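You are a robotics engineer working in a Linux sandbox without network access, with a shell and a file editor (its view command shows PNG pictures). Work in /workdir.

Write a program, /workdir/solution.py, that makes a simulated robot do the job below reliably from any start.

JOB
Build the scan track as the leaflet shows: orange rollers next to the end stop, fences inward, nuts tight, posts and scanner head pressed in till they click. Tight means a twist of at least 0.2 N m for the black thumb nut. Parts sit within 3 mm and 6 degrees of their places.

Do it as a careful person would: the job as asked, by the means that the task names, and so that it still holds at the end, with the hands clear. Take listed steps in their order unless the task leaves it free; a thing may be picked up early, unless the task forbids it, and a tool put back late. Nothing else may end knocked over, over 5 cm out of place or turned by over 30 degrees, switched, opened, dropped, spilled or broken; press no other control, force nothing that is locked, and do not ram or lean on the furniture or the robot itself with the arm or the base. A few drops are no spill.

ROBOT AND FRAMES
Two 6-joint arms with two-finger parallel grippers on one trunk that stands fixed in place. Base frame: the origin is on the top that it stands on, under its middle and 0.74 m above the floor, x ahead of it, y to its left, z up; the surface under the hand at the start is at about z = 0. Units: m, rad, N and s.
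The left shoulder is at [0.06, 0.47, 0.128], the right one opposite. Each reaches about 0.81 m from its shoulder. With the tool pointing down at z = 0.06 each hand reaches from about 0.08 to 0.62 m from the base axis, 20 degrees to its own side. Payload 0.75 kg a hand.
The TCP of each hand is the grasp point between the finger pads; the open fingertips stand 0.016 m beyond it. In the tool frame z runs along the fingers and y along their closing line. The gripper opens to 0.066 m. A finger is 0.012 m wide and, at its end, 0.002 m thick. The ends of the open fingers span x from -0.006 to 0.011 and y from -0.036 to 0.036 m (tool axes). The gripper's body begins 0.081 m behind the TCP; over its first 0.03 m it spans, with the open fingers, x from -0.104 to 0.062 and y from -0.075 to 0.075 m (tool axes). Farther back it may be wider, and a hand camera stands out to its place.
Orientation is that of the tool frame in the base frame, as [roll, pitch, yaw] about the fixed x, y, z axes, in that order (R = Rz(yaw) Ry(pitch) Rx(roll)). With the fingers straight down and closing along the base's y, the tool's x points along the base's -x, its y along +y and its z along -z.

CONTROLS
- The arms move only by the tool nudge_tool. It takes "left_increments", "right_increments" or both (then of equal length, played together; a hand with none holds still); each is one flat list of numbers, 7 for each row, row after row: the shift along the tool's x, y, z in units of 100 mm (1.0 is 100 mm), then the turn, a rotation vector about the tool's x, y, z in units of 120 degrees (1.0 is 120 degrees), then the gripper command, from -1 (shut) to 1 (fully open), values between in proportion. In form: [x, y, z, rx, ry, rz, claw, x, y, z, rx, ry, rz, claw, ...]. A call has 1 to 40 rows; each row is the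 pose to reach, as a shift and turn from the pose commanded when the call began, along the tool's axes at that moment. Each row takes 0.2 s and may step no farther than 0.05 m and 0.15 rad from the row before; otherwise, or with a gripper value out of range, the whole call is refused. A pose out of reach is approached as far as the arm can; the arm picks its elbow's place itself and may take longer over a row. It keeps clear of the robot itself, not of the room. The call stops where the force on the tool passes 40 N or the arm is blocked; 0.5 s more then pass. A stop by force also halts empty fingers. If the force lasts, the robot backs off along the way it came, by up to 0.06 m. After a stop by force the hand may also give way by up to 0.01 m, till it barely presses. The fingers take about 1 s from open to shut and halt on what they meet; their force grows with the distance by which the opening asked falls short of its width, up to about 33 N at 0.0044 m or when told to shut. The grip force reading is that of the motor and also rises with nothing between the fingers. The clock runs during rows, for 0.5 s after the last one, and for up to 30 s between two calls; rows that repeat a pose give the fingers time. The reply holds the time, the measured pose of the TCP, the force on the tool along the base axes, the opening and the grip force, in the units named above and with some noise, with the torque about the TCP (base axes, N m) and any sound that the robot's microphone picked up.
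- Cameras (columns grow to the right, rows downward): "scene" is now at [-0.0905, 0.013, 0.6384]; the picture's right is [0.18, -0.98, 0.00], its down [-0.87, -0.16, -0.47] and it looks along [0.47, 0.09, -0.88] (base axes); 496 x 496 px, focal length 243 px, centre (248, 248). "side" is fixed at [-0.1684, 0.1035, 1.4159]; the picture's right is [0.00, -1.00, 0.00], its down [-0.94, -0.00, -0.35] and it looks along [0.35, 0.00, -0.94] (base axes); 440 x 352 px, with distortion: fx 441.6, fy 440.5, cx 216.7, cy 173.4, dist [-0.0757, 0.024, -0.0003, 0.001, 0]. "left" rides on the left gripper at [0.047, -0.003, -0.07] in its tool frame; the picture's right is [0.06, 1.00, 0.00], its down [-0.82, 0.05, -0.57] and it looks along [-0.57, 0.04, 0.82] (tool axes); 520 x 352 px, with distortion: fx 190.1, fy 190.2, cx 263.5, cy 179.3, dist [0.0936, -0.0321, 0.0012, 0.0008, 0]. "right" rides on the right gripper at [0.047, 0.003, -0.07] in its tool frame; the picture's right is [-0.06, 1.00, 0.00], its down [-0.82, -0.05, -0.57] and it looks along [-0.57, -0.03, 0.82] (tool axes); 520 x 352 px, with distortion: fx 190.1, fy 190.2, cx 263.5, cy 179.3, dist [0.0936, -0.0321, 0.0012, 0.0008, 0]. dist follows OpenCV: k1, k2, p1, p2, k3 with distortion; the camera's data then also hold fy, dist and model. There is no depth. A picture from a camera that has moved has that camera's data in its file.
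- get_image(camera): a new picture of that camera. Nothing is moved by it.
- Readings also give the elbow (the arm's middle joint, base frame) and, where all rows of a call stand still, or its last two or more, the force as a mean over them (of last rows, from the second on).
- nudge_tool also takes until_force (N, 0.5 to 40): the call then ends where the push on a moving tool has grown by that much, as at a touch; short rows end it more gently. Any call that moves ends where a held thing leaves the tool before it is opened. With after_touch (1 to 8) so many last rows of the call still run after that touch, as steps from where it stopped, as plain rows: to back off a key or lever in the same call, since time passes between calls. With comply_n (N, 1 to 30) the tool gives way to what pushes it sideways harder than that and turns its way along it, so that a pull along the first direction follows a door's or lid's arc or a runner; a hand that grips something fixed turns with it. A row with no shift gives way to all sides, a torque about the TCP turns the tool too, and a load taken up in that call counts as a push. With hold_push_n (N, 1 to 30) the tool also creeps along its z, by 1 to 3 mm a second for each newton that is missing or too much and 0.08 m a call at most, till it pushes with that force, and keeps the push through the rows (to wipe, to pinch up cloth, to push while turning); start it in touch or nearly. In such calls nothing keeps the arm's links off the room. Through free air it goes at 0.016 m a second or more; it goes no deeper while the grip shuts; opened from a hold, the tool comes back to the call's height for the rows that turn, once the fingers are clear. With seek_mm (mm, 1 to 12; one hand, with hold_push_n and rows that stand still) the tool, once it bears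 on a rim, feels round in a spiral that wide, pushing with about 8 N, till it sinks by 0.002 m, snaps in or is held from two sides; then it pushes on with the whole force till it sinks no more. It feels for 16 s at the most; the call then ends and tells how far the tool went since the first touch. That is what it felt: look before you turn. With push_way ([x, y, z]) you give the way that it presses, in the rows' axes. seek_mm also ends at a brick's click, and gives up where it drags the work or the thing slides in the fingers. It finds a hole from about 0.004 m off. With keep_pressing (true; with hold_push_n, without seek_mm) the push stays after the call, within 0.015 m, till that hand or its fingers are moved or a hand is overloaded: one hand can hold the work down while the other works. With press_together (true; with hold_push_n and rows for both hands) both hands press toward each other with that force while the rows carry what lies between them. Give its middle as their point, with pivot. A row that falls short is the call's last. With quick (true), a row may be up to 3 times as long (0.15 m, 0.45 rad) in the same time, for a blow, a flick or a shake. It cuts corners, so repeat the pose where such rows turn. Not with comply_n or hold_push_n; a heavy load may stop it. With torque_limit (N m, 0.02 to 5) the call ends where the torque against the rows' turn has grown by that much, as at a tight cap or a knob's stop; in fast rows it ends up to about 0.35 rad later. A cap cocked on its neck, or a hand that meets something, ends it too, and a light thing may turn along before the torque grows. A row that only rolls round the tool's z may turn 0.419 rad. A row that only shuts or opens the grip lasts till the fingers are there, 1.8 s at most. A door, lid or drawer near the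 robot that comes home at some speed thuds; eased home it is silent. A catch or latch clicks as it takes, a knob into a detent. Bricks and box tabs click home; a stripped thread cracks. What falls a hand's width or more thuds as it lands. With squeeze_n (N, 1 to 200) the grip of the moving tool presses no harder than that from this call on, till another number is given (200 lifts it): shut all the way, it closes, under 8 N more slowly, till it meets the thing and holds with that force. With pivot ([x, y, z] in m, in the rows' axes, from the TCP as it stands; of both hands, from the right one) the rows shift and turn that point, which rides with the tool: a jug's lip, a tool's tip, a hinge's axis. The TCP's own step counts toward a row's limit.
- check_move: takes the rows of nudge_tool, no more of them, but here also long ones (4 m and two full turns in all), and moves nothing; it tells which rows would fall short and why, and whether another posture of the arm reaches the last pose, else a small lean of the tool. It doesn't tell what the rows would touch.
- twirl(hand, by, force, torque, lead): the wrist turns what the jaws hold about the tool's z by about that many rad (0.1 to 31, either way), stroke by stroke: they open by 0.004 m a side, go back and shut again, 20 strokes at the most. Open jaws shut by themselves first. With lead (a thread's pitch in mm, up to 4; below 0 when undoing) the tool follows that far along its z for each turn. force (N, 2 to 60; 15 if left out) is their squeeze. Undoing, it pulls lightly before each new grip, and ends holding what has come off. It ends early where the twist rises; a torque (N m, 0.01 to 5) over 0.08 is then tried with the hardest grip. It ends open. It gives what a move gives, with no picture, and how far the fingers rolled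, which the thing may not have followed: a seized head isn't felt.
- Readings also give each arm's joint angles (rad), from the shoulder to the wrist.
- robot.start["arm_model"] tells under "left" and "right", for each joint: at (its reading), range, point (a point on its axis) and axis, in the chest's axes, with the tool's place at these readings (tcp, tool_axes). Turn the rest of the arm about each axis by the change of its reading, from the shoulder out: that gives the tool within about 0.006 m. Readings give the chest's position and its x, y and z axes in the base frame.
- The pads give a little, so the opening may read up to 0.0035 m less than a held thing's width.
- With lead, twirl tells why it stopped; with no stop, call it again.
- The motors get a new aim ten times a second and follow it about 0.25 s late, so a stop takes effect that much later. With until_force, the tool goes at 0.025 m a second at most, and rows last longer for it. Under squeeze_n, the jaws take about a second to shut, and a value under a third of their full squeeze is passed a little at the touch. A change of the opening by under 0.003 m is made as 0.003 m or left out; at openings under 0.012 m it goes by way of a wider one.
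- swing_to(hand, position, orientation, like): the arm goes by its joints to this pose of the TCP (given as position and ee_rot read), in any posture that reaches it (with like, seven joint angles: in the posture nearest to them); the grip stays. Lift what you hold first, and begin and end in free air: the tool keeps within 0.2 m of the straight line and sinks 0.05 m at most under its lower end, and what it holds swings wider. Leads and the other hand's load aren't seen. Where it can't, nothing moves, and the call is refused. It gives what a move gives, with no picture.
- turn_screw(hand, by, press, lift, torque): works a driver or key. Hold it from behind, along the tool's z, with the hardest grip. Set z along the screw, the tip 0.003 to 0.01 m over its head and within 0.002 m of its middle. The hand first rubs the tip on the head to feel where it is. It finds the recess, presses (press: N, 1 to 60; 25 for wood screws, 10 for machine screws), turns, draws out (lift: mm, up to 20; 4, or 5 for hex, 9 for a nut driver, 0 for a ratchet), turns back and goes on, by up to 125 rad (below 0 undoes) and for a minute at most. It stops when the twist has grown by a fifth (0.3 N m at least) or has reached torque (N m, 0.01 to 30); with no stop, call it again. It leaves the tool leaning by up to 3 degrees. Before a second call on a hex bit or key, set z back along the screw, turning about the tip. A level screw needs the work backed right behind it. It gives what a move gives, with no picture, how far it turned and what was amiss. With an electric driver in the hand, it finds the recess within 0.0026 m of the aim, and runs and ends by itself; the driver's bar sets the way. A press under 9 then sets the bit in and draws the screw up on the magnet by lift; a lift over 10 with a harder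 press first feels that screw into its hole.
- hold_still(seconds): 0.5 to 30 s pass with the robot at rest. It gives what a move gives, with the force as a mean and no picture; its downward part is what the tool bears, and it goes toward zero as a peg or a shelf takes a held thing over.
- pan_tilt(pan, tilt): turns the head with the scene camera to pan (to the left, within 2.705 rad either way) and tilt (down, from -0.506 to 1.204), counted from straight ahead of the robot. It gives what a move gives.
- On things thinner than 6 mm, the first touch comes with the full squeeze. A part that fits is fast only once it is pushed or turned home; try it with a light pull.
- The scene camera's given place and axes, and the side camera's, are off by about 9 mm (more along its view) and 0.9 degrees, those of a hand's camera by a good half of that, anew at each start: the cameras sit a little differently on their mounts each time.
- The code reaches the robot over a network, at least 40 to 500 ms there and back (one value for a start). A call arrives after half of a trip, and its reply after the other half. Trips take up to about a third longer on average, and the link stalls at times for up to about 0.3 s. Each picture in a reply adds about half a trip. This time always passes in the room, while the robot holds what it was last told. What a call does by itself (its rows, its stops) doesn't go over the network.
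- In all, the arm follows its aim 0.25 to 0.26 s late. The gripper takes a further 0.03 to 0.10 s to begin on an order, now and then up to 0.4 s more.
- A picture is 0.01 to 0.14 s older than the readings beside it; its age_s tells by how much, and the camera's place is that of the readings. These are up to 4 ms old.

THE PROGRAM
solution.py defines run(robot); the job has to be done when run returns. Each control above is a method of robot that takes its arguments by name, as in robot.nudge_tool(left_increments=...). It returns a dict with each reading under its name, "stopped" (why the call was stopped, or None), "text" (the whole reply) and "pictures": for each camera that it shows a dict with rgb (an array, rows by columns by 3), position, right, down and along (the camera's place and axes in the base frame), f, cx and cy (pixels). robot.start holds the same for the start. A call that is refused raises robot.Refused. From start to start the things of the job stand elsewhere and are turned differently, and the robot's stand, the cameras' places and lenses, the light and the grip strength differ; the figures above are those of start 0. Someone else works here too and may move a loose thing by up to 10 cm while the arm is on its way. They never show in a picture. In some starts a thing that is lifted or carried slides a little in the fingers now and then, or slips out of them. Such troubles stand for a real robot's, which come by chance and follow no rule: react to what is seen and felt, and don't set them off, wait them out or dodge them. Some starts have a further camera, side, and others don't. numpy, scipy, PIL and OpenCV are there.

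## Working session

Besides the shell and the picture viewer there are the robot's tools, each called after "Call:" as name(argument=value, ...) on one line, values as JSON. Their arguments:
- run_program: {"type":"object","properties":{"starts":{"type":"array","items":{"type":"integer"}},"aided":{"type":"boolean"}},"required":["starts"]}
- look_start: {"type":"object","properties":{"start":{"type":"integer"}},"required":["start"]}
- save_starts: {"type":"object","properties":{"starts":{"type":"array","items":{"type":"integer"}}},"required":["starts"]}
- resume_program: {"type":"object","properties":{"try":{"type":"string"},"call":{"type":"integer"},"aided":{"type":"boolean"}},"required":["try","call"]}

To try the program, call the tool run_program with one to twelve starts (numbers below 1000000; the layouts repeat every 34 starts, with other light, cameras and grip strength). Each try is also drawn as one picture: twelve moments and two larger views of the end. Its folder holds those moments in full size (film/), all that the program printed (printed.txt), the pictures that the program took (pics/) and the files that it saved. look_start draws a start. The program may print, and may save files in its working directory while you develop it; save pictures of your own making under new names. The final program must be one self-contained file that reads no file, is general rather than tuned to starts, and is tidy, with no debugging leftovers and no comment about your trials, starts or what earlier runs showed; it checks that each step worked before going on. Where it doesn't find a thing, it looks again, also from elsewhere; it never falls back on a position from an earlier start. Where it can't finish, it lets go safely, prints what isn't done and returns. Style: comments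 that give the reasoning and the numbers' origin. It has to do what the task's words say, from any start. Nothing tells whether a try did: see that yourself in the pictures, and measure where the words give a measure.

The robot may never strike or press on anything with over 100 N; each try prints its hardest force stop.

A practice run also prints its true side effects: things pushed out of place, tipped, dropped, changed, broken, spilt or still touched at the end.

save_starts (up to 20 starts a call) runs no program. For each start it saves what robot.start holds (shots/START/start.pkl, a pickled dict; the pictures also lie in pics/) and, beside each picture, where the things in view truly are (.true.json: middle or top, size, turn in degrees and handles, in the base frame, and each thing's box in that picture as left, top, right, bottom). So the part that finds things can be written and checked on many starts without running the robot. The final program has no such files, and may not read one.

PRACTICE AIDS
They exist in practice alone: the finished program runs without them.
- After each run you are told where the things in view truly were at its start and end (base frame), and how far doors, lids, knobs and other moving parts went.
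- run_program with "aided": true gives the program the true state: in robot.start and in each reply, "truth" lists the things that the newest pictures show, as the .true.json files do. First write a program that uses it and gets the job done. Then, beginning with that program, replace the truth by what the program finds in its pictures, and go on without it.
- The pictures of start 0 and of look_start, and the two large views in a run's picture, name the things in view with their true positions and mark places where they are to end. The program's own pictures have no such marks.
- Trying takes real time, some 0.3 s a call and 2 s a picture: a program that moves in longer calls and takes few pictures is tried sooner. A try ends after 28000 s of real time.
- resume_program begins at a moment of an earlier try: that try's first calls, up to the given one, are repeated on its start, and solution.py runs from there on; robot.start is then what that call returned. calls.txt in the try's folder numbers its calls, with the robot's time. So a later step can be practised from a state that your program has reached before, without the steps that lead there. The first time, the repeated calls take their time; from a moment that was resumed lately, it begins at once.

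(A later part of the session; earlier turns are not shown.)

```bash
cd /workdir && cat src/30_kit.py src/40_bench.py
```

```text
# ----------------------------------------------------------------------------------- the kit
# All sizes were measured on the parts, by fitting these shapes to calibrated pictures.

SLOTS = -159 + 48 * np.arange(7)        # the rollers' pockets along the frame; +x is the end stop's end
STOP_SLOT, MIDDLE = 169, -15            # the rails and the posts' ears are centred on MIDDLE
WALL_TOP, WALL_LINE, EAR_TOP, EAR_LINE, AXLES = 40, 76, 27, 106, 33
STUDS = lattice((MIDDLE - 120, MIDDLE + 120), (-WALL_LINE, WALL_LINE))
TRAY_PLACES, TRAY_AXLES, STAND_PLACES = 46 * np.arange(-3, 4), 24, (-62, 0, 62)
RAIL_BASE, POST_SHOULDER, BEAM_SOCKET, HEAD_TOP, STAND_TOP = 6, 115, 16, 27.5, 20
FINGERTIP, NUT_GRASP = 16, 20           # beyond the TCP; and the TCP over a nut's foot, which keeps the tips clear
HALF_TURNS = turn(Z, [0, np.pi])
ALL_ROUND = turn(Z, np.arange(24) * 15 * DEG)
ROLLER_SEATS = shift(SLOTS, 0, AXLES) @ turn(Z, np.pi / 2)


class Kind:
    """What all things of one kind share."""

    has_ends = False            # whether a half turn makes a difference
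    rests = [np.eye(4)]         # how it can lie on the table
    alike = np.eye(4)[None]     # turns that leave it the same
    most_turned = np.pi         # how far it may be turned from the base's axes
    easy_tilt = 20 * DEG        # a tilt of the tool that does little harm at its seat
    off_middle = 0.0            # how far toward the camera's side it is best held, so that one end shows
    skews = []                  # turns (degrees about its axes) that the closing fingers may give it
    shelves = None, []          # a kind of carrier, and places on it to set the part down at
    table_cost = 0.0            # what it costs to set it down on the table, if that will do
    probes = np.zeros((1, 3))   # points that tell whether it sits in its seat
    wrist = (0.0, 2.0)          # the wrist's angle at the seat: best within the second number of the first
    pressed, proud = None, 0.0  # how it is pressed home, if it is, and how high it may stand till then
    slides = ()                 # shifts along its length, which its long edges do not tell
    least_found = 0.12          # scores below which it counts as not found, or not measured
    least_fit = 0.25

    def __init__(self, name, **traits):
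        self.name, self.shape, self.patches = name, Shape(), []
        vars(self).update(traits)

    def paint(self, colour, weight, *axes):
        """Points that show a colour, or with a negative weight, points around it that do not."""
        self.patches.append((colour, weight, lattice(*axes) if len(axes) == 3 else axes[0]))

    def overlap(self, pose, others):
        """Whether the origins of other poses lie within this one's outline, seen from above."""
        corners = np.array([middle + side * (half + radius + 5) for middle, half, radius in self.shape.blocks for side in (1, -1)])
        offset = (others[..., :3, 3] - pose[:3, 3]) * [1, 1, 0] @ pose[:3, :3]
        return ((offset > corners.min(0)) & (offset < corners.max(0))).all(-1)


def circle(radius, height, count=12):
    angles = np.arange(count) * 2 * np.pi / count
    return np.c_[radius * np.cos(angles), radius * np.sin(angles), np.full(count, height)]


def grasps(places, tilts, depth=0.0, yaw=0.0):
    """Tool poses in a part's frame: over each place, tilted about the closing line, held off by depth."""
    return np.array([shift(*place) @ turn(Z, yaw) @ turn(Y, tilt * DEG) @ DOWN @ shift(z=-depth)
                     for place in places for tilt in tilts])


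def pressing(name, height, width, spare):
    """A push with the fingers' ends on a face at this height; tilted, they bear on it with one edge."""
    tilts = np.arange(-30, 31, 5)
    kind = Kind(name, alike=ALL_ROUND, width=width, spare=spare)
    kind.grasps = shift(z=height) @ turn(Y, tilts * DEG) @ DOWN @ shift(np.interp(tilts, (-10, 10), (-8, 1)), 0, -FINGERTIP)
    return kind


def make_frame():
    kind = Kind("frame", has_ends=True, rests=[shift(z=5)], least_found=0.2, least_fit=0.3)      # on 5 mm feet
    shape, low, top = kind.shape, 1.5, WALL_TOP
    for x in (-185, 185):
        shape.line((x, -88, low), (x, 88, low))
    shape.block((-185, -88, 0), (185, 88, 2))
    for side in (1, -1):
        inner, line, outer = 64 * side, WALL_LINE * side, 88 * side
        shape.solid(lattice((-185, 185), (line, outer), (0, top)))
        shape.block((-185, inner, 0), (185, outer, top))
        shape.line((-185, outer, low), (-185, outer, top), (185, outer, top), (185, outer, low), (-185, outer, low))
        for x in (-185, 185):
            shape.line((x, outer, top), (x, inner, top), (x, inner, low))
        last, last_lip = -185, -185
        for x, half, bottom in [(x, 4.4, 29) for x in SLOTS] + [(STOP_SLOT, 3.5, 3)]:
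            lip = half + 2      # each pocket's mouth has a 2 mm chamfer
            tooth = ((last, 0), (last, top - 2), (last_lip, top), (x - lip, top), (x - half, top - 2), (x - half, 0))
            shape.solid([(u, y, z) for y in (inner, line) for u, z in tooth])
            shape.solid(lattice((x - half, x + half), (inner, line), (0, bottom)))
            shape.line((last_lip, inner, top), (x - lip, inner, top), (x - lip, line, top), (x + lip, line, top), (x + lip, inner, top))
            shape.line((x - half, line, top - 2), (x - half, inner, top - 2), (x - half, inner, bottom),
                       (x + half, inner, bottom), (x + half, inner, top - 2), (x + half, line, top - 2))
            last, last_lip = x + half, x + lip
        shape.solid(lattice((last_lip, 185), (inner, line), (0, top)))
        shape.line((last_lip, inner, top), (185, inner, top))
        shape.box((MIDDLE - 16, outer, low), (MIDDLE + 16, 122 * side, EAR_TOP))
        shape.ring((MIDDLE, EAR_LINE * side, EAR_TOP), 5)
    for x, y in STUDS:
        shape.rod((x, y, top), 3, 14)
    kind.paint("blue", 1, spread(-175, 175, 35), (-80, -40, 0, 40, 80), [2])
    kind.paint("blue", -0.5, (-205, 205), spread(-60, 60, 30), [0])
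    return kind


def make_roller(colour):
    """Its axis is x."""
    kind = Kind(colour + " roller", rests=[shift(z=14)], width=28, spare=9, first_touch=11)
    kind.shape.rod((-60, 0, 0), 14, 120, X)
    kind.shape.rod((-74.5, 0, 0), 3.8, 149, X)
    kind.paint(colour, 1, spread(-54, 54, 12), (-7, 0, 7), [0])
    if colour != "orange":
        kind.paint("orange", -1, spread(-54, 54, 12), [0], [0])
    kind.alike = (HALF_TURNS[:, None] @ turn(X, np.arange(-40, 41, 5) * DEG)).reshape(-1, 4, 4)
    kind.grasps = grasps(lattice((-25, -12, 0, 15, 28), [0], [0]), range(-30, 31, 5), depth=6)
    kind.off_middle, kind.probes = 15, lattice((-70, 70), [0], [0])
    kind.shelves, kind.table_cost = ("frame", ROLLER_SEATS), 15.0       # on the table it might roll away
    return kind


def make_stop():
    kind = Kind("end stop", alike=HALF_TURNS, width=20, spare=14, first_touch=38, slides=lattice([0], range(-60, 61, 5), [0]))
    kind.shape.box((-10, -62, 0), (10, 62, 66), radius=1.8)
    for side in (1, -1):
        kind.shape.box((-3, 62 * side, 2.5), (3, 74.5 * side, 37.5))
    kind.paint("red", 1, (-7, 7), spread(-56, 56, 16), spread(6, 62, 14))
    kind.grasps = grasps(lattice([0], (-35, -15, 0, 15, 35), [56]), range(-40, 41, 5), yaw=np.pi / 2)
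    kind.off_middle, kind.probes = 15, lattice([0], (-68, 68), [38])
    kind.skews = [(0, roll, yaw) for roll in (-10, 0, 10) for yaw in range(-45, 46, 15)]
    return kind


def make_rail():
    """Its length is x; the fence stands on the +y edge and is what the fingers hold."""
    kind = Kind("rail", has_ends=True, width=6, spare=16, first_touch=15, least_fit=0.2, slides=lattice(range(-100, 101, 5), [0], [0]))
    shape = kind.shape
    shape.box((-165, -12, 0), (165, 12, RAIL_BASE))
    for x in (-120, 120):
        shape.ring((x, 0, RAIL_BASE), 4.7)
    fence = ((-85, RAIL_BASE), (-70, 30), (70, 30), (85, RAIL_BASE))
    for y in (6, 12):
        shape.line(*[(x, y, z) for x, z in fence])
    for x, z in fence:
        shape.line((x, 6, z), (x, 12, z))
    shape.solid([(x, y, z) for x, z in fence for y in (6, 12)])
    shape.block((-80, 6, 0), (80, 12, 30))
    kind.paint("yellow", 0.6, spread(-158, 158, 20), (-7, 7), [3])
    kind.paint("yellow", 0.4, spread(-65, 65, 13), [9], (15, 26))
    one_way = grasps(lattice((-55, -35, -15, 15, 35, 55), [9], [26]), range(-35, 36, 5))
    kind.grasps = np.r_[one_way, one_way @ turn(Z, np.pi)]
    kind.off_middle, kind.probes = 35, lattice((-120, 120), [0], [0])
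    kind.skews = [(roll, 0, 0) for roll in range(-20, 21, 5)]
    on_rollers = shift(MIDDLE - 8, [-20, 0, 20], AXLES + 14)[:, None] @ HALF_TURNS
    kind.shelves = "frame", on_rollers.reshape(-1, 4, 4)
    return kind


def make_nut():
    kind = Kind("nut", alike=ALL_ROUND, easy_tilt=1.1 * DEG, width=25.5, spare=12, first_touch=8.5)
    kind.wrist = (-2.3, 0.3)                # wound back, so that the first stroke is a long one
    kind.shape.rod((0, 0, 2.5), 13, 9.5)    # twelve-sided; its hub lies hidden below
    kind.shape.block((-6, -6, 0), (6, 6, 3))
    kind.shape.ring((0, 0, 12), 4.3)
    kind.paint("black", 1, np.r_[circle(8, 11), circle(8, 5)])
    kind.paint("black", -1, circle(26, 6))
    kind.grasps = grasps([(0, 0, NUT_GRASP)], (-30, -20, -10, -4, 0, 4, 10, 20, 30))
    return kind


def make_post():
    """Its origin is where it bears on the stand or the ear; a peg lies below, the beam's pin on top."""
    kind = Kind("post", alike=ALL_ROUND, table_cost=None, width=16, spare=18, first_touch=16, least_fit=0.2)
    kind.shape.rod((0, 0, 0), 8, POST_SHOULDER)
    kind.shape.rod((0, 0, POST_SHOULDER), 5, 14.5, rims=())
    kind.shape.ring((0, 0, POST_SHOULDER + 16), 3.5)        # the pin's end is chamfered
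    kind.shape.rod((0, 0, -14), 4.8, 14, rims=(0,))
    kind.paint("steel", 1, [0], [0], spread(5, 110, 8))
    kind.grasps = grasps([(0, 0, 85)], range(-60, 61, 5))
    kind.probes, kind.rests = lattice([0], [0], (0, 60)), [shift(z=15.3)]
    kind.shelves, kind.proud = ("stand", shift(0, STAND_PLACES[::2], STAND_TOP)), 2.5
    # The smooth post slides through the fingers at about 20 N. Shut on the pin, they bear on its shoulder.
    kind.pressed = pressing("post", POST_SHOULDER + 2, width=9.6, spare=16)
    return kind


def make_beam():
    kind = Kind("beam", alike=HALF_TURNS, width=32, spare=14, first_touch=16, slides=lattice(range(-80, 81, 5), [0], [0]))
    kind.shape.box((-122, -16, 0), (122, 16, 12))
    kind.shape.rod((0, 0, 12), 15.5, BEAM_SOCKET - 12)
    kind.shape.ring((0, 0, BEAM_SOCKET), 10.2)
    for x in (-EAR_LINE, EAR_LINE):
        kind.shape.ring((x, 0, 12), 6)
    kind.paint("black", 1, np.r_[spread(-116, -24, 13), spread(24, 116, 13)], (-10, 10), [6])
    kind.paint("black", -1, spread(-130, 130, 26), (-30, 30), [5])
    kind.grasps = grasps(lattice(range(-60, 61, 20), [0], [18]), range(-40, 41, 5))
    kind.probes = lattice((-EAR_LINE, EAR_LINE), [0], [0])
    return kind


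def make_head():
    """Its origin is where it bears on the stand or the socket; its spigot lies below."""
    kind = Kind("scanner head", alike=ALL_ROUND, table_cost=None, width=42, spare=14, first_touch=16.5)
    kind.shape.rod((0, 0, 0), 21, HEAD_TOP)
    kind.shape.rod((0, 0, HEAD_TOP), 9, 3.5, rims=(1,))
    kind.shape.rod((0, 0, -14), 9.5, 14, rims=(0,))
    kind.paint("green", 0.5, circle(3, 30, 6))
    kind.paint("white", 0.5, circle(15, 27))
    kind.grasps = grasps([(0, 0, 14)], range(-55, 56, 5), depth=5)
    kind.rests = [shift(z=17)]
    kind.shelves, kind.proud = ("stand", [shift(z=STAND_TOP)]), 6.5
    kind.pressed = pressing("scanner head", HEAD_TOP + 2, width=0, spare=26)       # open, to either side of its lamp
    return kind


def make_tray(filled):
    """The rollers' tray; its length is x. It is looked for with its rollers in it."""
    kind = Kind("tray")
    for side in (1, -1):
        kind.shape.box((-152, 64 * side, 0), (152, 74 * side, 27))
    kind.shape.box((-152, -64, 0), (152, 64, 4))
    for x in TRAY_PLACES if filled else ():
        kind.shape.rod((x, -60, TRAY_AXLES), 14, 120, Y)
    kind.paint("wood", 0.7, spread(-146, 146, 15), (-70, 70), [22])
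    kind.paint("wood", 0.3, (-148, 148), (-70, 70), (8, 22))
    kind.paint("wood", -0.4, (-166, 166), (-70, 70), [14])
    kind.paint("table", -0.6, spread(-140, 140, 23), (-50, 0, 50), [15])
    return kind


def make_stand(filled):
    """The stand of the posts and the scanner head; its length is y. It is looked for with them in it."""
    kind = Kind("stand")
    kind.shape.box((-22, -80, 0), (22, 80, STAND_TOP))
    for y in STAND_PLACES[::2]:
        kind.shape.ring((0, y, STAND_TOP), 5.8)
    kind.paint("wood", 0.7, (-17, 17), (-74, -48, -36, 36, 48, 74), [12])
    kind.paint("wood", -0.7, (-55, 55), spread(-80, 80, 40), [10])
    if filled:
        kind.shape.rod((0, 0, STAND_TOP), 21, HEAD_TOP)
        kind.shape.ring((0, 0, STAND_TOP + HEAD_TOP + 3.5), 9)
        for y in STAND_PLACES[::2]:
            kind.shape.rod((0, y, STAND_TOP), 8, POST_SHOULDER, rims=())
        kind.paint("green", 0.3, circle(3, STAND_TOP + 30, 6))
    return kind


def make_leaflet():
    """An A3 sheet that leans back by 30 degrees; z runs up the sheet and +x into its prop."""
    kind = Kind("leaflet", rests=[turn(Y, 30.5 * DEG)], most_turned=0.7, least_found=0.1)
    kind.shape.line((0, -210, 0), (0, -210, 297), (0, 210, 297), (0, 210, 0), (0, -210, 0))
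    for z in (95, 181, 266):
        kind.shape.line((0, -202, z), (0, 202, z))
    for y in (-101, 0, 101):
        kind.shape.line((0, y, 95), (0, y, 266))
    kind.shape.block((0, -210, 0), (100, 210, 297))
    # The frame as drawn in the first step, bare paper around it, and the red end in three later views.
    kind.paint("blue", 0.5, np.array([(0, y, 216 + 0.25 * (y - 150) + z) for y in range(120, 181, 15) for z in (-8, 8)]))
    kind.paint("blue", -0.5, [0], (120, 150, 180), (176, 280))
    kind.paint("red", 0.5, np.array([(0, -185, 218), (0, -187, 226), (0, -16, 34), (0, -8, 26), (0, -170, 35), (0, -170, 55)]))
    return kind


FRAME, STEEL, ORANGE, STOP = make_frame(), make_roller("steel"), make_roller("orange"), make_stop()
RAIL, NUT, POST, BEAM, HEAD = make_rail(), make_nut(), make_post(), make_beam(), make_head()
TRAY, FULL_TRAY, STAND, FULL_STAND = make_tray(False), make_tray(True), make_stand(False), make_stand(True)
LEAFLET = make_leaflet()

# The leaflet's steps in its order: each kind, what carries it, and its seats there. A rail's fence faces inward.
STEPS = ((STEEL, FRAME, ROLLER_SEATS[:5]), (ORANGE, FRAME, ROLLER_SEATS[5:]), (STOP, FRAME, [shift(STOP_SLOT, 0, 2)]),
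         (RAIL, FRAME, shift(MIDDLE, [-WALL_LINE, WALL_LINE], WALL_TOP) @ HALF_TURNS),
         (NUT, FRAME, shift(*STUDS.T, WALL_TOP + RAIL_BASE)), (POST, FRAME, shift(MIDDLE, [-EAR_LINE, EAR_LINE], EAR_TOP)),
         (BEAM, FRAME, [shift(MIDDLE, 0, EAR_TOP + POST_SHOULDER) @ turn(Z, np.pi / 2)]),
         (HEAD, BEAM, [shift(z=BEAM_SOCKET)]))

# A finger's cross-sections, from pictures at several openings: z, x from and to, and thickness.
FINGER = np.array([(FINGERTIP, -2, 9.5, 2), (-12, -9, 15, 12), (-40, -17, 21.5, 23), (-48, -20, 28, 25),
                   (-61, -23, 26, 25), (-68, -23, 22, 25)])


def finger_solids(gap):
    return [np.array([(x, side * (gap / 2 + y), z) for z, low, high, thickness in pair
                      for x in (low, high) for y in (max(0, -0.07 * z), thickness)])
            for side in (1, -1) for pair in zip(FINGER[:-1], FINGER[1:])]


# --------------------------------------------------------------------------------- the bench

# Deviations (side, height, yaw, tilt) of a thing that lies flat where an overview showed it, of one that
# was just measured or set down, of one that may have come to rest on something else, and of the frame.
AT_REST, JUST_SEEN, ASKEW, STEADY = (5, 1.5, 2.5, 0.4), (2, 1.5, 1.5, 0.4), (5, 5, 4, 4), (1.0, 0.5, 0.3, 0.1)


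class Part:
    """A thing on the bench, or a place for one. Its pose is kept relative to its carrier: a part, an arm or none."""

    def __init__(self, kind, pose, carrier=None):
        self.kind = kind
        self.doubt = AT_REST        # how well its pose is known
        self.origin = None          # the place that it last rested at
        self.seat = None            # the place on the track that it has taken
        self.fast = False           # whether it has clicked or come tight there
        self.rolled = 0.0           # how far it has been screwed on
        self.failures = []          # the arms and grasps that have not worked
        self.put(pose, carrier)

    def put(self, pose, carrier):
        self.carrier = carrier
        self.local = invert(carrier.pose) @ pose if carrier else pose

    @property
    def pose(self):
        return self.carrier.pose @ self.local if self.carrier else self.local

    def update(self, pose):
        self.put(pose, self.carrier)


def balls(radius, *axes):
    centres = lattice(*axes)
    return np.c_[centres, np.full(len(centres), radius)]


# The hand as balls (x, y, z, radius), from its stated size and from pictures: the fingers' slide,
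# the two camera housings, and the wrist. The forearm's balls are given from the wrist back.
HAND_BALLS = np.r_[balls(16, (-24, 0, 24), spread(-64, 64, 18), [-93]), balls(19, (-91, -69, -47), (-12, 12), (-96, -112)),
                   balls(15, (43, 53), [0], (-73, -87)), balls(38, [0], [0], (-135, -165)), balls(58, [0], [0], [-200])]
FOREARM_BALLS = balls(42, [0], [0], spread(-300, -60, 40))


def hand_balls(gap, held=None):
    """The hand with its fingers, and with what it holds, given as (shape, pose in the tool's frame)."""
    heights = np.array([FINGERTIP, 9, 3, -4, -12, -21, -30, -40, -48, -58, -68])
    low, high, thickness = (np.interp(-heights, -FINGER[:, 0], FINGER[:, k]) for k in (1, 2, 3))
    fingers = [(x, side * (gap / 2 + y), heights[k], 0) for k in range(len(heights)) for side in (1, -1)
               for x in (low[k], (low[k] + high[k]) / 2, high[k]) for y in (0, thickness[k])]
    return np.r_[HAND_BALLS, fingers, shape_balls(*held) if held else np.zeros((0, 4))]


def shape_balls(shape, pose):
    some = np.concatenate([balls(radius, *[spread(m - h, m + h, 15) if h < 7 else np.linspace(m - h, m + h, 2 + int(h / 8))
                                           for m, h in zip(middle, half)]) for middle, half, radius in shape.blocks])
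    return np.c_[apply(pose, some[:, :3]), some[:, 3]]


class Obstacles:
    """The rounded boxes of some things, given as (shape, pose), and the table."""

    def __init__(self, things):
        blocks = [(invert(pose @ shift(*middle)), half, radius) for shape, pose in things for middle, half, radius in shape.blocks]
        self.frames, self.halves, self.radii = map(np.array, zip(*blocks))

    def distances(self, points, some=slice(None)):
        frames = self.frames[some, :3]
        out = np.abs(frames[..., :3] @ points.T + frames[..., 3:]) - self.halves[some, :, None]
        return np.sqrt((np.maximum(out, 0) ** 2).sum(1)) + np.minimum(out.max(1), 0) - self.radii[some, None]

    def clearance(self, centres, radii, table=True):
        """For each set of balls, the least distance to anything; more than 80 mm is not told exactly."""
        least = []
        for each in np.reshape(centres, (-1, len(radii), 3)):
            middle = each.mean(0, keepdims=True)
            near = self.distances(middle)[:, 0] < (norm(each - middle) + radii).max() + 80
            least.append(min((self.distances(each, near) - radii).min(initial=80),
                             (each[:, 2] - radii).min() if table else np.inf))
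        return np.array(least)


def arm_balls(arm, joints, hand):
    links = arm.links(joints)
    return (np.concatenate([apply(links[-1], hand[:, :3]), apply(links[3], FOREARM_BALLS[:, :3])], -2),
            np.r_[hand[:, 3], FOREARM_BALLS[:, 3]])


def within_reach(points):
    """Where the job's things can lie: ahead of the trunk, between the arms' feet and their reach."""
    return (points[:, 0] > -70) & (points[:, 0] < 760) & (np.abs(points[:, 1]) < 600)


class Bench:
    """What is known of the things on the table, and moves that keep clear of them."""

    def __init__(self, robot):
        self.robot = robot
        self.arms = [Arm(robot, hand) for hand in ("left", "right")]
        self.parts, self.lost = [], []
        self.greys, self.scene_error = {}, np.eye(4)
        self.random = np.random.default_rng(0)
        self.anywhere = Shape()     # the layer that a lost part may lie in
        self.anywhere.block((-1000, -1000, -500), (1000, 1000, 70))
        # The head's pole, which leans back, and the arms' feet, as the pictures show them.
        self.trunk = Shape()
        self.trunk.rod((0, 0, -45), 45, 90)
        for z in range(60, 600, 80):
            self.trunk.block((-0.2 * z - 30, -22, z - 55), (-0.2 * z + 30, 22, z + 55), 15)
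        for arm in self.arms:
            for half, height in (((102, 45), 20), ((45, 102), 20), ((76, 76), 20)):
                self.trunk.box(np.r_[arm.foot[:2, 3] - half, 0], np.r_[arm.foot[:2, 3] + half, height])
            self.trunk.rod(np.r_[arm.foot[:2, 3], -70], 70, 260)

    def of_kind(self, *kinds):
        return [part for part in self.parts if part.kind in kinds]

    def held_by(self, arm):
        return next((part for part in self.parts if part.carrier is arm), None)

    def others(self, *left_out):
        return [(part.kind.shape, part.pose) for part in self.parts if part not in left_out]

    def obstacles(self, *left_out, wary=False):
        layer = [(self.anywhere, np.eye(4))] if wary and self.lost else []
        return Obstacles(self.others(*left_out) + [(self.trunk, np.eye(4))] + layer)

    def lose(self, part):
        if part in self.lost:
            return
        if not isinstance(part.carrier, Arm):
            part.origin = Part(part.kind, part.pose, part.carrier)
        part.put(part.pose, None)
        self.parts.remove(part)
        self.lost.append(part)

    def find(self, part, pose, carrier):
        part.put(pose, carrier)
        part.doubt, part.failures = AT_REST, []
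        self.lost.remove(part)
        self.parts.append(part)

    def picture(self, camera):
        data = self.robot.get_image(camera=camera)["pictures"][camera]
        arm = next((arm for arm in self.arms if arm.hand == camera), None)
        if arm:
            arm.joints = solve_joints(arm.foot, camera_pose(data) @ invert(arm.mount))
            picture = Picture(data, arm.camera())
            picture.hide(arm.pose, finger_solids(arm.gap), 4)
        else:
            picture = Picture(data, camera_pose(data) @ (self.scene_error if camera == "scene" else np.eye(4)))
            cube = lattice(*[(-0.8, 0.8)] * 3)
            picture.hide(np.eye(4), [middle + (half + 0.8 * radius) * cube / 0.8 for middle, half, radius in self.trunk.blocks
                                     if middle[2] < 50], 0)
            for each in self.arms:
                centres, radii = arm_balls(each, each.joints, np.r_[HAND_BALLS, balls(25, [0], (-40, 40), (-10, -50))])
                picture.hide(np.eye(4), [centre + radius * cube for centre, radius in zip(centres, radii)], 3)
        if camera not in self.greys:
            self.greys[camera] = picture.table_grey()
        picture.grey = self.greys[camera]
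        return picture

    def route(self, arm, goal):
        """Joints to pass on the way to the goal: straight if that is clear, else over the lowest clear detour."""
        part = self.held_by(arm)
        hand = hand_balls(max(arm.gap, arm.opening), part and (part.kind.shape, part.local))
        obstacles = self.obstacles(part, wary=True)
        ends = np.array([arm.joints, goal])
        tools = arm.tool(ends)
        room = obstacles.clearance(*arm_balls(arm, ends, hand))

        def shortfalls(path):
            """By how much a path misses the clearance it should have, and the clearance it must have."""
            joints = np.concatenate([np.linspace(a, b, 3 + int(np.abs(b - a).max() / 0.04))
                                     for a, b in zip([arm.joints] + path, path)])
            clear = obstacles.clearance(*arm_balls(arm, joints, hand))
            # 30 mm cover the sag and the cut corners well; the ends may be tighter, as they are.
            from_ends = apart(arm.tool(joints)[:, None], tools)
            return [(np.minimum(most, (room - 2 + slope * from_ends).min(1)) - clear).max() for most, slope in ((30, 0.3), (12, 0.1))]

        def paths():
            yield [goal]
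            climbs = []
            for lift in (0, 35, 70, 110, 160, 220):
                tops = [arm.solve_leaning(raised(tool, tools[:, 2, 3].max() + lift - tool[2, 3])) for tool in tools]
                if all(top is not None for top in tops):
                    climbs.append(tops)
                    yield tops + [goal]
            for _ in range(60 if climbs else 0):
                up, down = climbs[self.random.integers(len(climbs))]
                via = up + self.random.uniform(size=6) * (down - up) + self.random.normal(0, [0.25, 0.25, 0.25, 0.1, 0.2, 0.6])
                yield [up, np.clip(via, LOWEST_JOINTS, HIGHEST_JOINTS), down, goal]

        tried = []
        for path in paths():
            wished, needed = shortfalls(path)
            if wished <= 0:
                return path
            if needed <= 0:
                tried.append((wished + 0.1 * len(tried), path))
        if not tried:
            raise Trouble(f"no clear way for the {arm.hand} arm")
        return min(tried, key=lambda entry: entry[0])[1]

    def travel(self, arm, goal):
        """Bring an arm to these joints through free air, with the other one out of the way."""
        for other in self.arms:
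            if other is not arm:
                self.park(other)
        arm.fix_aim()
        arm.sweep(self.route(arm, goal), 0.6 if self.held_by(arm) else 1.0)

    def park(self, arm):
        if np.abs(arm.joints - arm.parking).max() > 0.1:
            arm.fix_aim()
            arm.sweep(self.route(arm, arm.parking), 1.0)

    def viewpoints(self, arm, targets, nearest, farthest):
        """Postures of all sorts, well clear of everything, that point the hand's camera at one target each."""
        random, count = self.random, len(targets)
        cameras = (turn(Z, random.uniform(-np.pi, np.pi, count)) @ turn(Y, random.uniform(-0.6, 0.9, count))
                   @ turn(X, random.uniform(-0.5, 0.5, count)) @ DOWN @ arm.mount)
        cameras[:, :3, 3] = targets - cameras[:, :3, 2] * random.uniform(nearest, farthest, (count, 1))
        joints, allowed = arm.solve(cameras @ invert(arm.mount))
        joints = joints[allowed & (arm.tool(joints)[:, 2, 3] > 150) & (cameras[:, 2, 2] < -0.7)][:200]
        return joints[self.obstacles(wary=True).clearance(*arm_balls(arm, joints, hand_balls(OPEN))) > 70]
```

```bash
cd /workdir && cat src/45_plan.py src/50_survey.py
```

```text
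# ---------------------------------------------------------------------------------- planning

STAND_OFF = 60          # the hand looks from this far behind its grasp
HOVER = 18              # and carries a part to this height over its first touch
RELAY_COST = 10         # what setting a part down on the way is worth, in the costs below
UNCHECKED = 1.5         # the cost put on a grasp whose clearance is not yet known


def lift_from(kind, carrier):
    """How far a part must go straight up from a carrier, or from the table, to be free."""
    return HOVER + (kind.first_touch if carrier else 5)


class Site:
    """What it costs one arm to hold a part at some poses: by pose, by grasp, and by way of applying the grasp.

    The ways are the turns that leave the part alike. Where it is picked off the table, they also
    include askew ones: the closing fingers then turn the part into line.
    """

    def __init__(self, bench, arm, part, poses, lift, wanted=slice(None), askew=False, seat=False, kind=None):
        kind = self.kind = kind or part.kind
        easy_tilt, (best_wrist, easy_wrist) = (kind.easy_tilt, kind.wrist) if seat else (Kind.easy_tilt, Kind.wrist)
        self.arm, self.obstacles, self.poses = arm, bench.obstacles(part), np.reshape(poses, (-1, 4, 4))
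        skews = np.array([(0, 0, 0)] + (kind.skews if askew else []))
        pivots = shift(*(kind.grasps @ shift(z=4))[:, :3, 3].T)[:, None]
        holds = pivots @ from_step(np.c_[0 * skews, skews * DEG]) @ invert(pivots) @ kind.grasps[:, None]
        self.holds = (kind.alike[:, None] @ holds[:, None]).reshape(len(kind.grasps), -1, 4, 4)
        self.skews = np.tile(skews, (len(kind.alike), 1))
        tools = self.poses[:, None, None] @ self.holds[wanted]
        joints, allowed = arm.solve(np.array([tools, raised(tools, lift), tools @ shift(z=-STAND_OFF)]))
        # Upright tools, bent elbows and wrists with room to roll are best. Costs of 1 are slight.
        costs = ((np.arccos(np.clip(-tools[..., 2, 2], -1, 1)) / easy_tilt) ** 2
                 + (np.maximum(0.85 - joints[..., 2].min(0), 0) / 0.2) ** 2
                 + (np.maximum(np.abs(joints[0, ..., 5] - best_wrist) - easy_wrist, 0) / 0.6) ** 2
                 + ((self.skews / [10, 10, 18]) ** 2).sum(1) + self.skews.any(1))
        self.costs = np.full((len(self.poses),) + self.holds.shape[:2], np.inf)
        self.costs[:, wanted] = np.where(allowed.all(0), costs + UNCHECKED, np.inf)
        for failed_arm, grasp in part.failures:
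            self.costs += 3 * (failed_arm is arm) * (np.abs(kind.grasps - grasp).max((1, 2)) < 0.2)[:, None]
        # A part that was measured a little below the table has the table there.
        self.outline = shape_balls(part.kind.shape, np.eye(4))
        self.least, self.checked = self.costs.min(2), np.zeros(self.costs.shape, bool)

    def usable(self):
        return np.isfinite(self.least).any(0)

    def best(self, place, grasp):
        """The index of the best way, the tool's pose on the part, and the opening that clears the part."""
        index = place % len(self.poses), grasp, self.costs[place % len(self.poses), grasp].argmin()
        opening = self.kind.width + self.kind.spare + 0.7 * abs(self.skews[index[2], Z])
        return index, self.holds[index[1:]], min(opening, OPEN)

    def check(self, place, grasp):
        """Add the cost of being near other things, which is slow to reckon. True if it was known already."""
        index, hold, opening = self.best(place, grasp)
        if self.checked[index]:
            return True
        joints, _ = self.arm.solve(self.poses[index[0]] @ hold @ shift(z=np.array([0, -12, -30, -STAND_OFF])))
        centres, radii = arm_balls(self.arm, joints, hand_balls(opening))
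        room = self.obstacles.clearance(centres, radii, table=False).min()
        table = min(0, (apply(self.poses[index[0]], self.outline[:, :3])[:, 2] - self.outline[:, 3]).min())
        blocked = min(room, (centres[..., 2] - radii).min() - table) < 1
        # The hand's body and the forearm are less exactly known than the fingers.
        room = min(room, self.obstacles.clearance(centres[:, radii > 0], radii[radii > 0]).min() / 2)
        self.costs[index] += np.inf if blocked else (max(7 - room, 0) / 2.2) ** 2 - UNCHECKED
        self.checked[index], self.least[index[:2]] = True, self.costs[index[:2]].min()
        return False


class Move:
    """One arm's way to carry a part to a goal: the grasp, and the tool's pose on the part at both ends."""

    def __init__(self, cost, start, end, place, grasp):
        self.cost, self.arm, self.grasp, self.place = cost, start.arm, start.kind.grasps[grasp], place
        _, self.pick, self.opening = start.best(place, grasp)
        self.drop, self.goal = end.best(place, grasp)[1], None


def cheapest(part, *stages, extra=0.0):
    """The first move of the best plan. Each stage lists a pair of sites for each arm; stages share a place."""
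    kind = stages[0][0][0].kind
    camera_side = kind.grasps[:, :2, X] / norm(kind.grasps[:, :2, X])[:, None]
    liking = (((kind.grasps[:, :2, 3] * camera_side).sum(1) - kind.off_middle) / 30) ** 2
    body_room = Obstacles([(part.kind.shape, np.eye(4))]).clearance(apply(kind.grasps, HAND_BALLS[:, :3]), HAND_BALLS[:, 3], table=False)
    liking[body_room < 4] = np.inf
    while True:
        totals = [np.array([start.least + end.least + liking for start, end in stage]) for stage in stages]
        sums = extra + sum(total.min((0, 2)) for total in totals)
        place = sums.argmin()
        if sums[place] == np.inf:
            return None
        choices = [np.unravel_index(total[:, place].argmin(), total[:, place].shape) for total in totals]
        if all([site.check(place, grasp) for stage, (arm, grasp) in zip(stages, choices) for site in stage[arm]]):
            return Move(sums[place], *stages[0][choices[0][0]], place, choices[0][1])


def shelves(bench, part):
    """Free places to set a part down at, the best first: their poses, costs and carriers."""
    kind, places = part.kind, []
    outline = shape_balls(kind.shape, np.eye(4))
    outline = outline[::1 + len(outline) // 60]

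    def room(poses, *left_out):
        return bench.obstacles(part, *left_out).clearance(apply(poses, outline[:, :3]), outline[:, 3], table=False)

    for carrier in bench.parts:
        if carrier.kind.name == kind.shelves[0]:
            poses = carrier.pose @ kind.shelves[1]
            places += [(pose, 1.0, carrier) for pose in poses[room(poses, carrier) > -1.5]]
    if kind.table_cost is not None:
        yaws = np.arange(0, 360 if kind.has_ends else 1 if kind.alike is ALL_ROUND else 180, 30) * DEG
        x, y, yaw = lattice(range(150, 520, 25), range(-275, 276, 25), yaws).T
        poses = shift(x, y) @ turn(Z, yaw) @ kind.rests[0]
        places += [(pose, kind.table_cost + (max(35 - gap, 0) / 15) ** 2, None) for pose, gap in zip(poses, room(poses)) if gap > 10]
    return sorted(places, key=lambda place: place[1])[:400]


def plan(bench, part, seat):
    """The next move that brings a part to its seat: straight there, or to a place from which it goes on."""
    lift = lift_from(part.kind, seat.carrier)
    starts = [Site(bench, arm, part, part.pose, lift_from(part.kind, part.carrier), askew=not part.carrier) for arm in bench.arms]
    ends = [Site(bench, arm, part, seat.pose, lift, seat=True) for arm in bench.arms]
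    move = cheapest(part, list(zip(starts, ends)))
    if move:
        move.goal = seat
    places = shelves(bench, part) if not move or move.cost > RELAY_COST else []
    if places and any(start.usable().any() for start in starts):
        poses, costs, carriers = zip(*places)
        middles = [Site(bench, arm, part, poses, lift, start.usable() | end.usable())
                   for arm, start, end in zip(bench.arms, starts, ends)]
        relay = cheapest(part, list(zip(starts, middles)), list(zip(middles, ends)), extra=RELAY_COST + np.array(costs))
        if relay and (not move or relay.cost < move.cost):
            move = relay
            move.goal = Part(part.kind, poses[relay.place], carriers[relay.place])
    return move


def plan_fastening(bench, part):
    """The hand and grasp to press a seated part home with, or to tighten it."""
    sites = [Site(bench, arm, part, part.pose, 0, seat=True, kind=part.kind.pressed) for arm in bench.arms]
    return cheapest(part, list(zip(sites, sites)))


def plan_set_down(bench, part, arm, spoilt):
    """Where to put a part down as it lies in the fingers: where it came from, or else on a free place."""
    held = copy.copy(part.kind)
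    held.grasps = invert(part.local)[None]
    places = [(part.origin.pose, 0.0, part.origin.carrier)] + shelves(bench, part)
    poses, costs, carriers = zip(*places)
    site = Site(bench, arm, part, poses, lift_from(part.kind, True), kind=held)
    costs = np.add(costs, [apart(pose, part.pose) / 100 + 100 * any(apart(pose, each.pose) < 20 for each in spoilt) for pose in poses])
    move = cheapest(part, [(site, site)], extra=costs)
    if move:
        move.goal = Part(part.kind, poses[move.place], carriers[move.place])
    return move


# -------------------------------------------------------------------- survey and calibration

HEAD_VIEWS = ((0.1, 1.0), (0.55, 1.0), (-0.4, 1.0), (0.1, 1.2))     # pan and tilt; the first shows the whole bench


def overviews(bench):
    """Pictures of the whole bench with the arms parked: from the head, turned several ways, and from the side."""
    for arm in bench.arms:
        bench.park(arm)
    for pan, tilt in HEAD_VIEWS:
        bench.robot.pan_tilt(pan=pan, tilt=tilt)
        yield bench.picture("scene")
    if "side" in bench.robot.start["pictures"]:
        yield bench.picture("side")


def stock(bench, holder, picture):
    """Add what a holder starts with: rollers, of which the two most orange are such, or the posts and the head."""
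    if holder.kind is TRAY:
        poses = holder.pose @ shift(TRAY_PLACES, 0, TRAY_AXLES) @ turn(Z, np.pi / 2)
        ranks = np.argsort(np.argsort(-colour_score(picture, ORANGE, poses)))
        bench.parts += [Part(ORANGE if rank < 2 else STEEL, pose, holder) for rank, pose in zip(ranks, poses)]
    if holder.kind is STAND:
        bench.parts += [Part(POST if y else HEAD, holder.pose @ shift(0, y, STAND_TOP), holder) for y in STAND_PLACES]


def look_for_lost(bench, picture):
    """Take up what lost things the picture shows, in their order, so that small ones are not looked for on large ones."""
    for kind in dict.fromkeys(part.kind for part in bench.lost):
        lost = [part for part in bench.lost if part.kind is kind]
        flat = bench.of_kind(FRAME, TRAY, STAND, LEAFLET, BEAM, kind)

        def free(points):
            taken = [part.kind.overlap(part.pose, shift(*points.T)) for part in flat]
            return within_reach(points) & ~np.any(taken, axis=0)

        new = not lost[0].origin
        looks = {TRAY: FULL_TRAY, STAND: FULL_STAND}.get(kind, kind) if new else kind
        for part, fit in zip(lost, detect(picture, looks, len(lost), free, bench.others())):
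            # A holder that was only pushed aside keeps its ends, and so the order of what it holds.
            turned = kind is STAND and fit.pose[:3, X] @ part.pose[:3, X] < 0
            bench.find(part, fit.pose @ HALF_TURNS[int(turned)], None)
            if new:
                stock(bench, part, picture)


def survey(bench):
    """Find everything anew. What the overviews do not show stays on the list of lost things."""
    kinds = [FRAME, LEAFLET, TRAY, STAND] + [RAIL] * 2 + [STOP, BEAM] + [NUT] * 4
    bench.parts, bench.lost = [], [Part(kind, shift(350)) for kind in kinds]
    for picture in overviews(bench):
        look_for_lost(bench, picture)
        if not bench.lost:
            break
    bench.lost = [part for part in bench.lost if part.kind is not LEAFLET]      # it is only something to keep clear of
    if not bench.of_kind(FRAME):
        raise Trouble("the track frame was not found")


class Calibration:
    """Both arms' errors and the frame's place (x, y, yaw), fitted to the hand cameras' views of the frame."""

    def __init__(self, bench):
        self.bench, self.frame = bench, bench.of_kind(FRAME)[0]
        self.surveyed = shift(*self.frame.pose[:2, 3]) @ turn(Z, np.arctan2(*self.frame.pose[1::-1, 0])) @ FRAME.rests[0]
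        self.scale = np.r_[ARM_DOUBT, ARM_DOUBT, 12, 12, 2 * DEG]
        self.state, self.covariance = np.zeros(len(self.scale)), np.eye(len(self.scale))
        self.views = {arm: [] for arm in bench.arms}

    def unpack(self, state):
        values = state * self.scale
        errors = dict(zip(self.bench.arms, np.split(values[:-3], 2)))
        return errors, self.surveyed @ shift(*values[-3:-1]) @ turn(Z, values[-1])

    def frame_in_camera(self, arm, joints, state):
        errors, frame = self.unpack(state)
        return invert(arm.camera(joints, errors[arm])) @ frame

    def slopes(self, arm, joints):
        """How the frame's pose in the camera depends on the state."""
        here = self.frame_in_camera(arm, joints, self.state)
        return np.stack([step_between(here, self.frame_in_camera(arm, joints, self.state + nudge)) / 0.01
                         for nudge in 0.01 * np.eye(len(self.state))], -1)

    def misses(self, state):
        misses = [state]
        for arm, views in self.views.items():
            if views:
                joints, seen, weights = map(np.array, zip(*views))
                steps = (weights @ step_between(seen, self.frame_in_camera(arm, joints, state))[..., None])[..., 0]
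                # A view that fits none of the others loses its say.
                misses.append((steps / (1 + (steps ** 2).sum(1, keepdims=True) / 40) ** 0.25).ravel())
        return np.concatenate(misses)

    def view(self, arm, joints):
        self.bench.travel(arm, joints)
        picture = self.bench.picture(arm.hand)
        slopes = self.slopes(arm, arm.joints)
        floor = doubt(self.frame.pose, 0.35, 0.35, 0.1, 0.1)       # what the error model leaves unexplained
        fit = measure(picture, FRAME, self.frame.pose, 1.5 * slopes @ self.covariance @ slopes.T + 9 * floor,
                      self.bench.others(self.frame))
        if fit.score < FRAME.least_fit:
            return
        noise = np.linalg.inv(fit.information + 1e-6 * np.eye(6)) + floor
        self.views[arm].append((arm.joints, invert(picture.pose) @ fit.pose, np.linalg.cholesky(np.linalg.inv(noise)).T))
        result = least_squares(self.misses, self.state, method="lm", xtol=1e-3)
        self.state, self.covariance = result.x, np.linalg.inv(result.jac.T @ result.jac)
        errors, frame = self.unpack(self.state)
        self.frame.update(frame)
        for each, error in errors.items():
            each.error = error

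    def run(self, wanted=8):
        for arm in self.bench.arms:
            targets = apply(self.frame.pose, np.random.default_rng(1).uniform(-1, 1, (1500, 3)) * [110, 50, 0])
            joints = self.bench.viewpoints(arm, targets, 230, 400)
            for tried in range(len(joints)):
                if len(self.views[arm]) == wanted or tried > len(self.views[arm]) + 3:
                    break
                # Take the view that tells most, for the least travel.
                slopes = self.slopes(arm, joints) / np.repeat([0.5, 0.15 * DEG], 3)[:, None]
                gain = np.linalg.slogdet(np.eye(6) + slopes @ self.covariance @ np.swapaxes(slopes, 1, 2))[1]
                best = np.argmax(gain - 0.3 * np.abs(joints - arm.joints).max(1))
                self.view(arm, joints[best])
                joints = np.delete(joints, best, 0)
            if len(self.views[arm]) < wanted - 2:
                raise Trouble(f"the {arm.hand} arm could not be calibrated")


def calibrate(bench):
    """Calibrate the arms on the frame, and the head's camera on the frame as the arms found it; then survey again."""
    survey(bench)
    Calibration(bench).run()
    frame = bench.of_kind(FRAME)[0]
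    picture = next(overviews(bench))
    fit = measure(picture, FRAME, frame.pose, doubt(frame.pose, 14, 12, 2.5, 1.2))
    if fit.score < FRAME.least_fit:
        raise Trouble("the frame is not where the hands saw it")
    bench.scene_error = bench.scene_error @ invert(picture.pose) @ frame.pose @ invert(fit.pose) @ picture.pose
    survey(bench)


def close_views(bench, places):
    """Pictures of these places from the hand that is nearer to each, each from a side of its own."""
    for place in places:
        for arm in sorted(bench.arms, key=lambda arm: norm(arm.foot[:3, 3] - place)):
            joints = bench.viewpoints(arm, np.tile(place, (600, 1)), 260, 360)
            if len(joints):
                # Steep views hide least.
                arm.opening = OPEN
                bench.travel(arm, joints[np.argmin(arm.camera(joints)[:, 2, 2] + bench.random.uniform(0, 0.2, len(joints)))])
                yield bench.picture(arm.hand)
                break


def search(bench):
    """Look all over the bench till nothing is lost, first where the first lost thing was last known to be."""
    if not bench.lost:
        return
    hint = bench.lost[0].pose[:3, 3] * [1, 1, 0]
    everywhere = sorted(lattice((150, 450), (-450, -150, 150, 450), [0]), key=lambda place: norm(place - hint))
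    for count, picture in enumerate(itertools.chain(close_views(bench, [hint] * 3), overviews(bench), close_views(bench, everywhere))):
        # It may only have been hard to see, or have dropped back to where it was taken from.
        for part in [part for part in bench.lost if part.origin and count < 3]:
            place = part.origin
            fit = measure(picture, part.kind, place.pose, doubt(place.pose, *ASKEW), bench.others(), part.kind.slide)
            if fit.score > part.kind.least_fit and fit.support.mean() > 0.36:
                bench.find(part, fit.pose, place.carrier)
        look_for_lost(bench, picture)
        if not bench.lost:
            return
    raise Trouble(f"a {bench.lost[0].kind.name} was not found")
```

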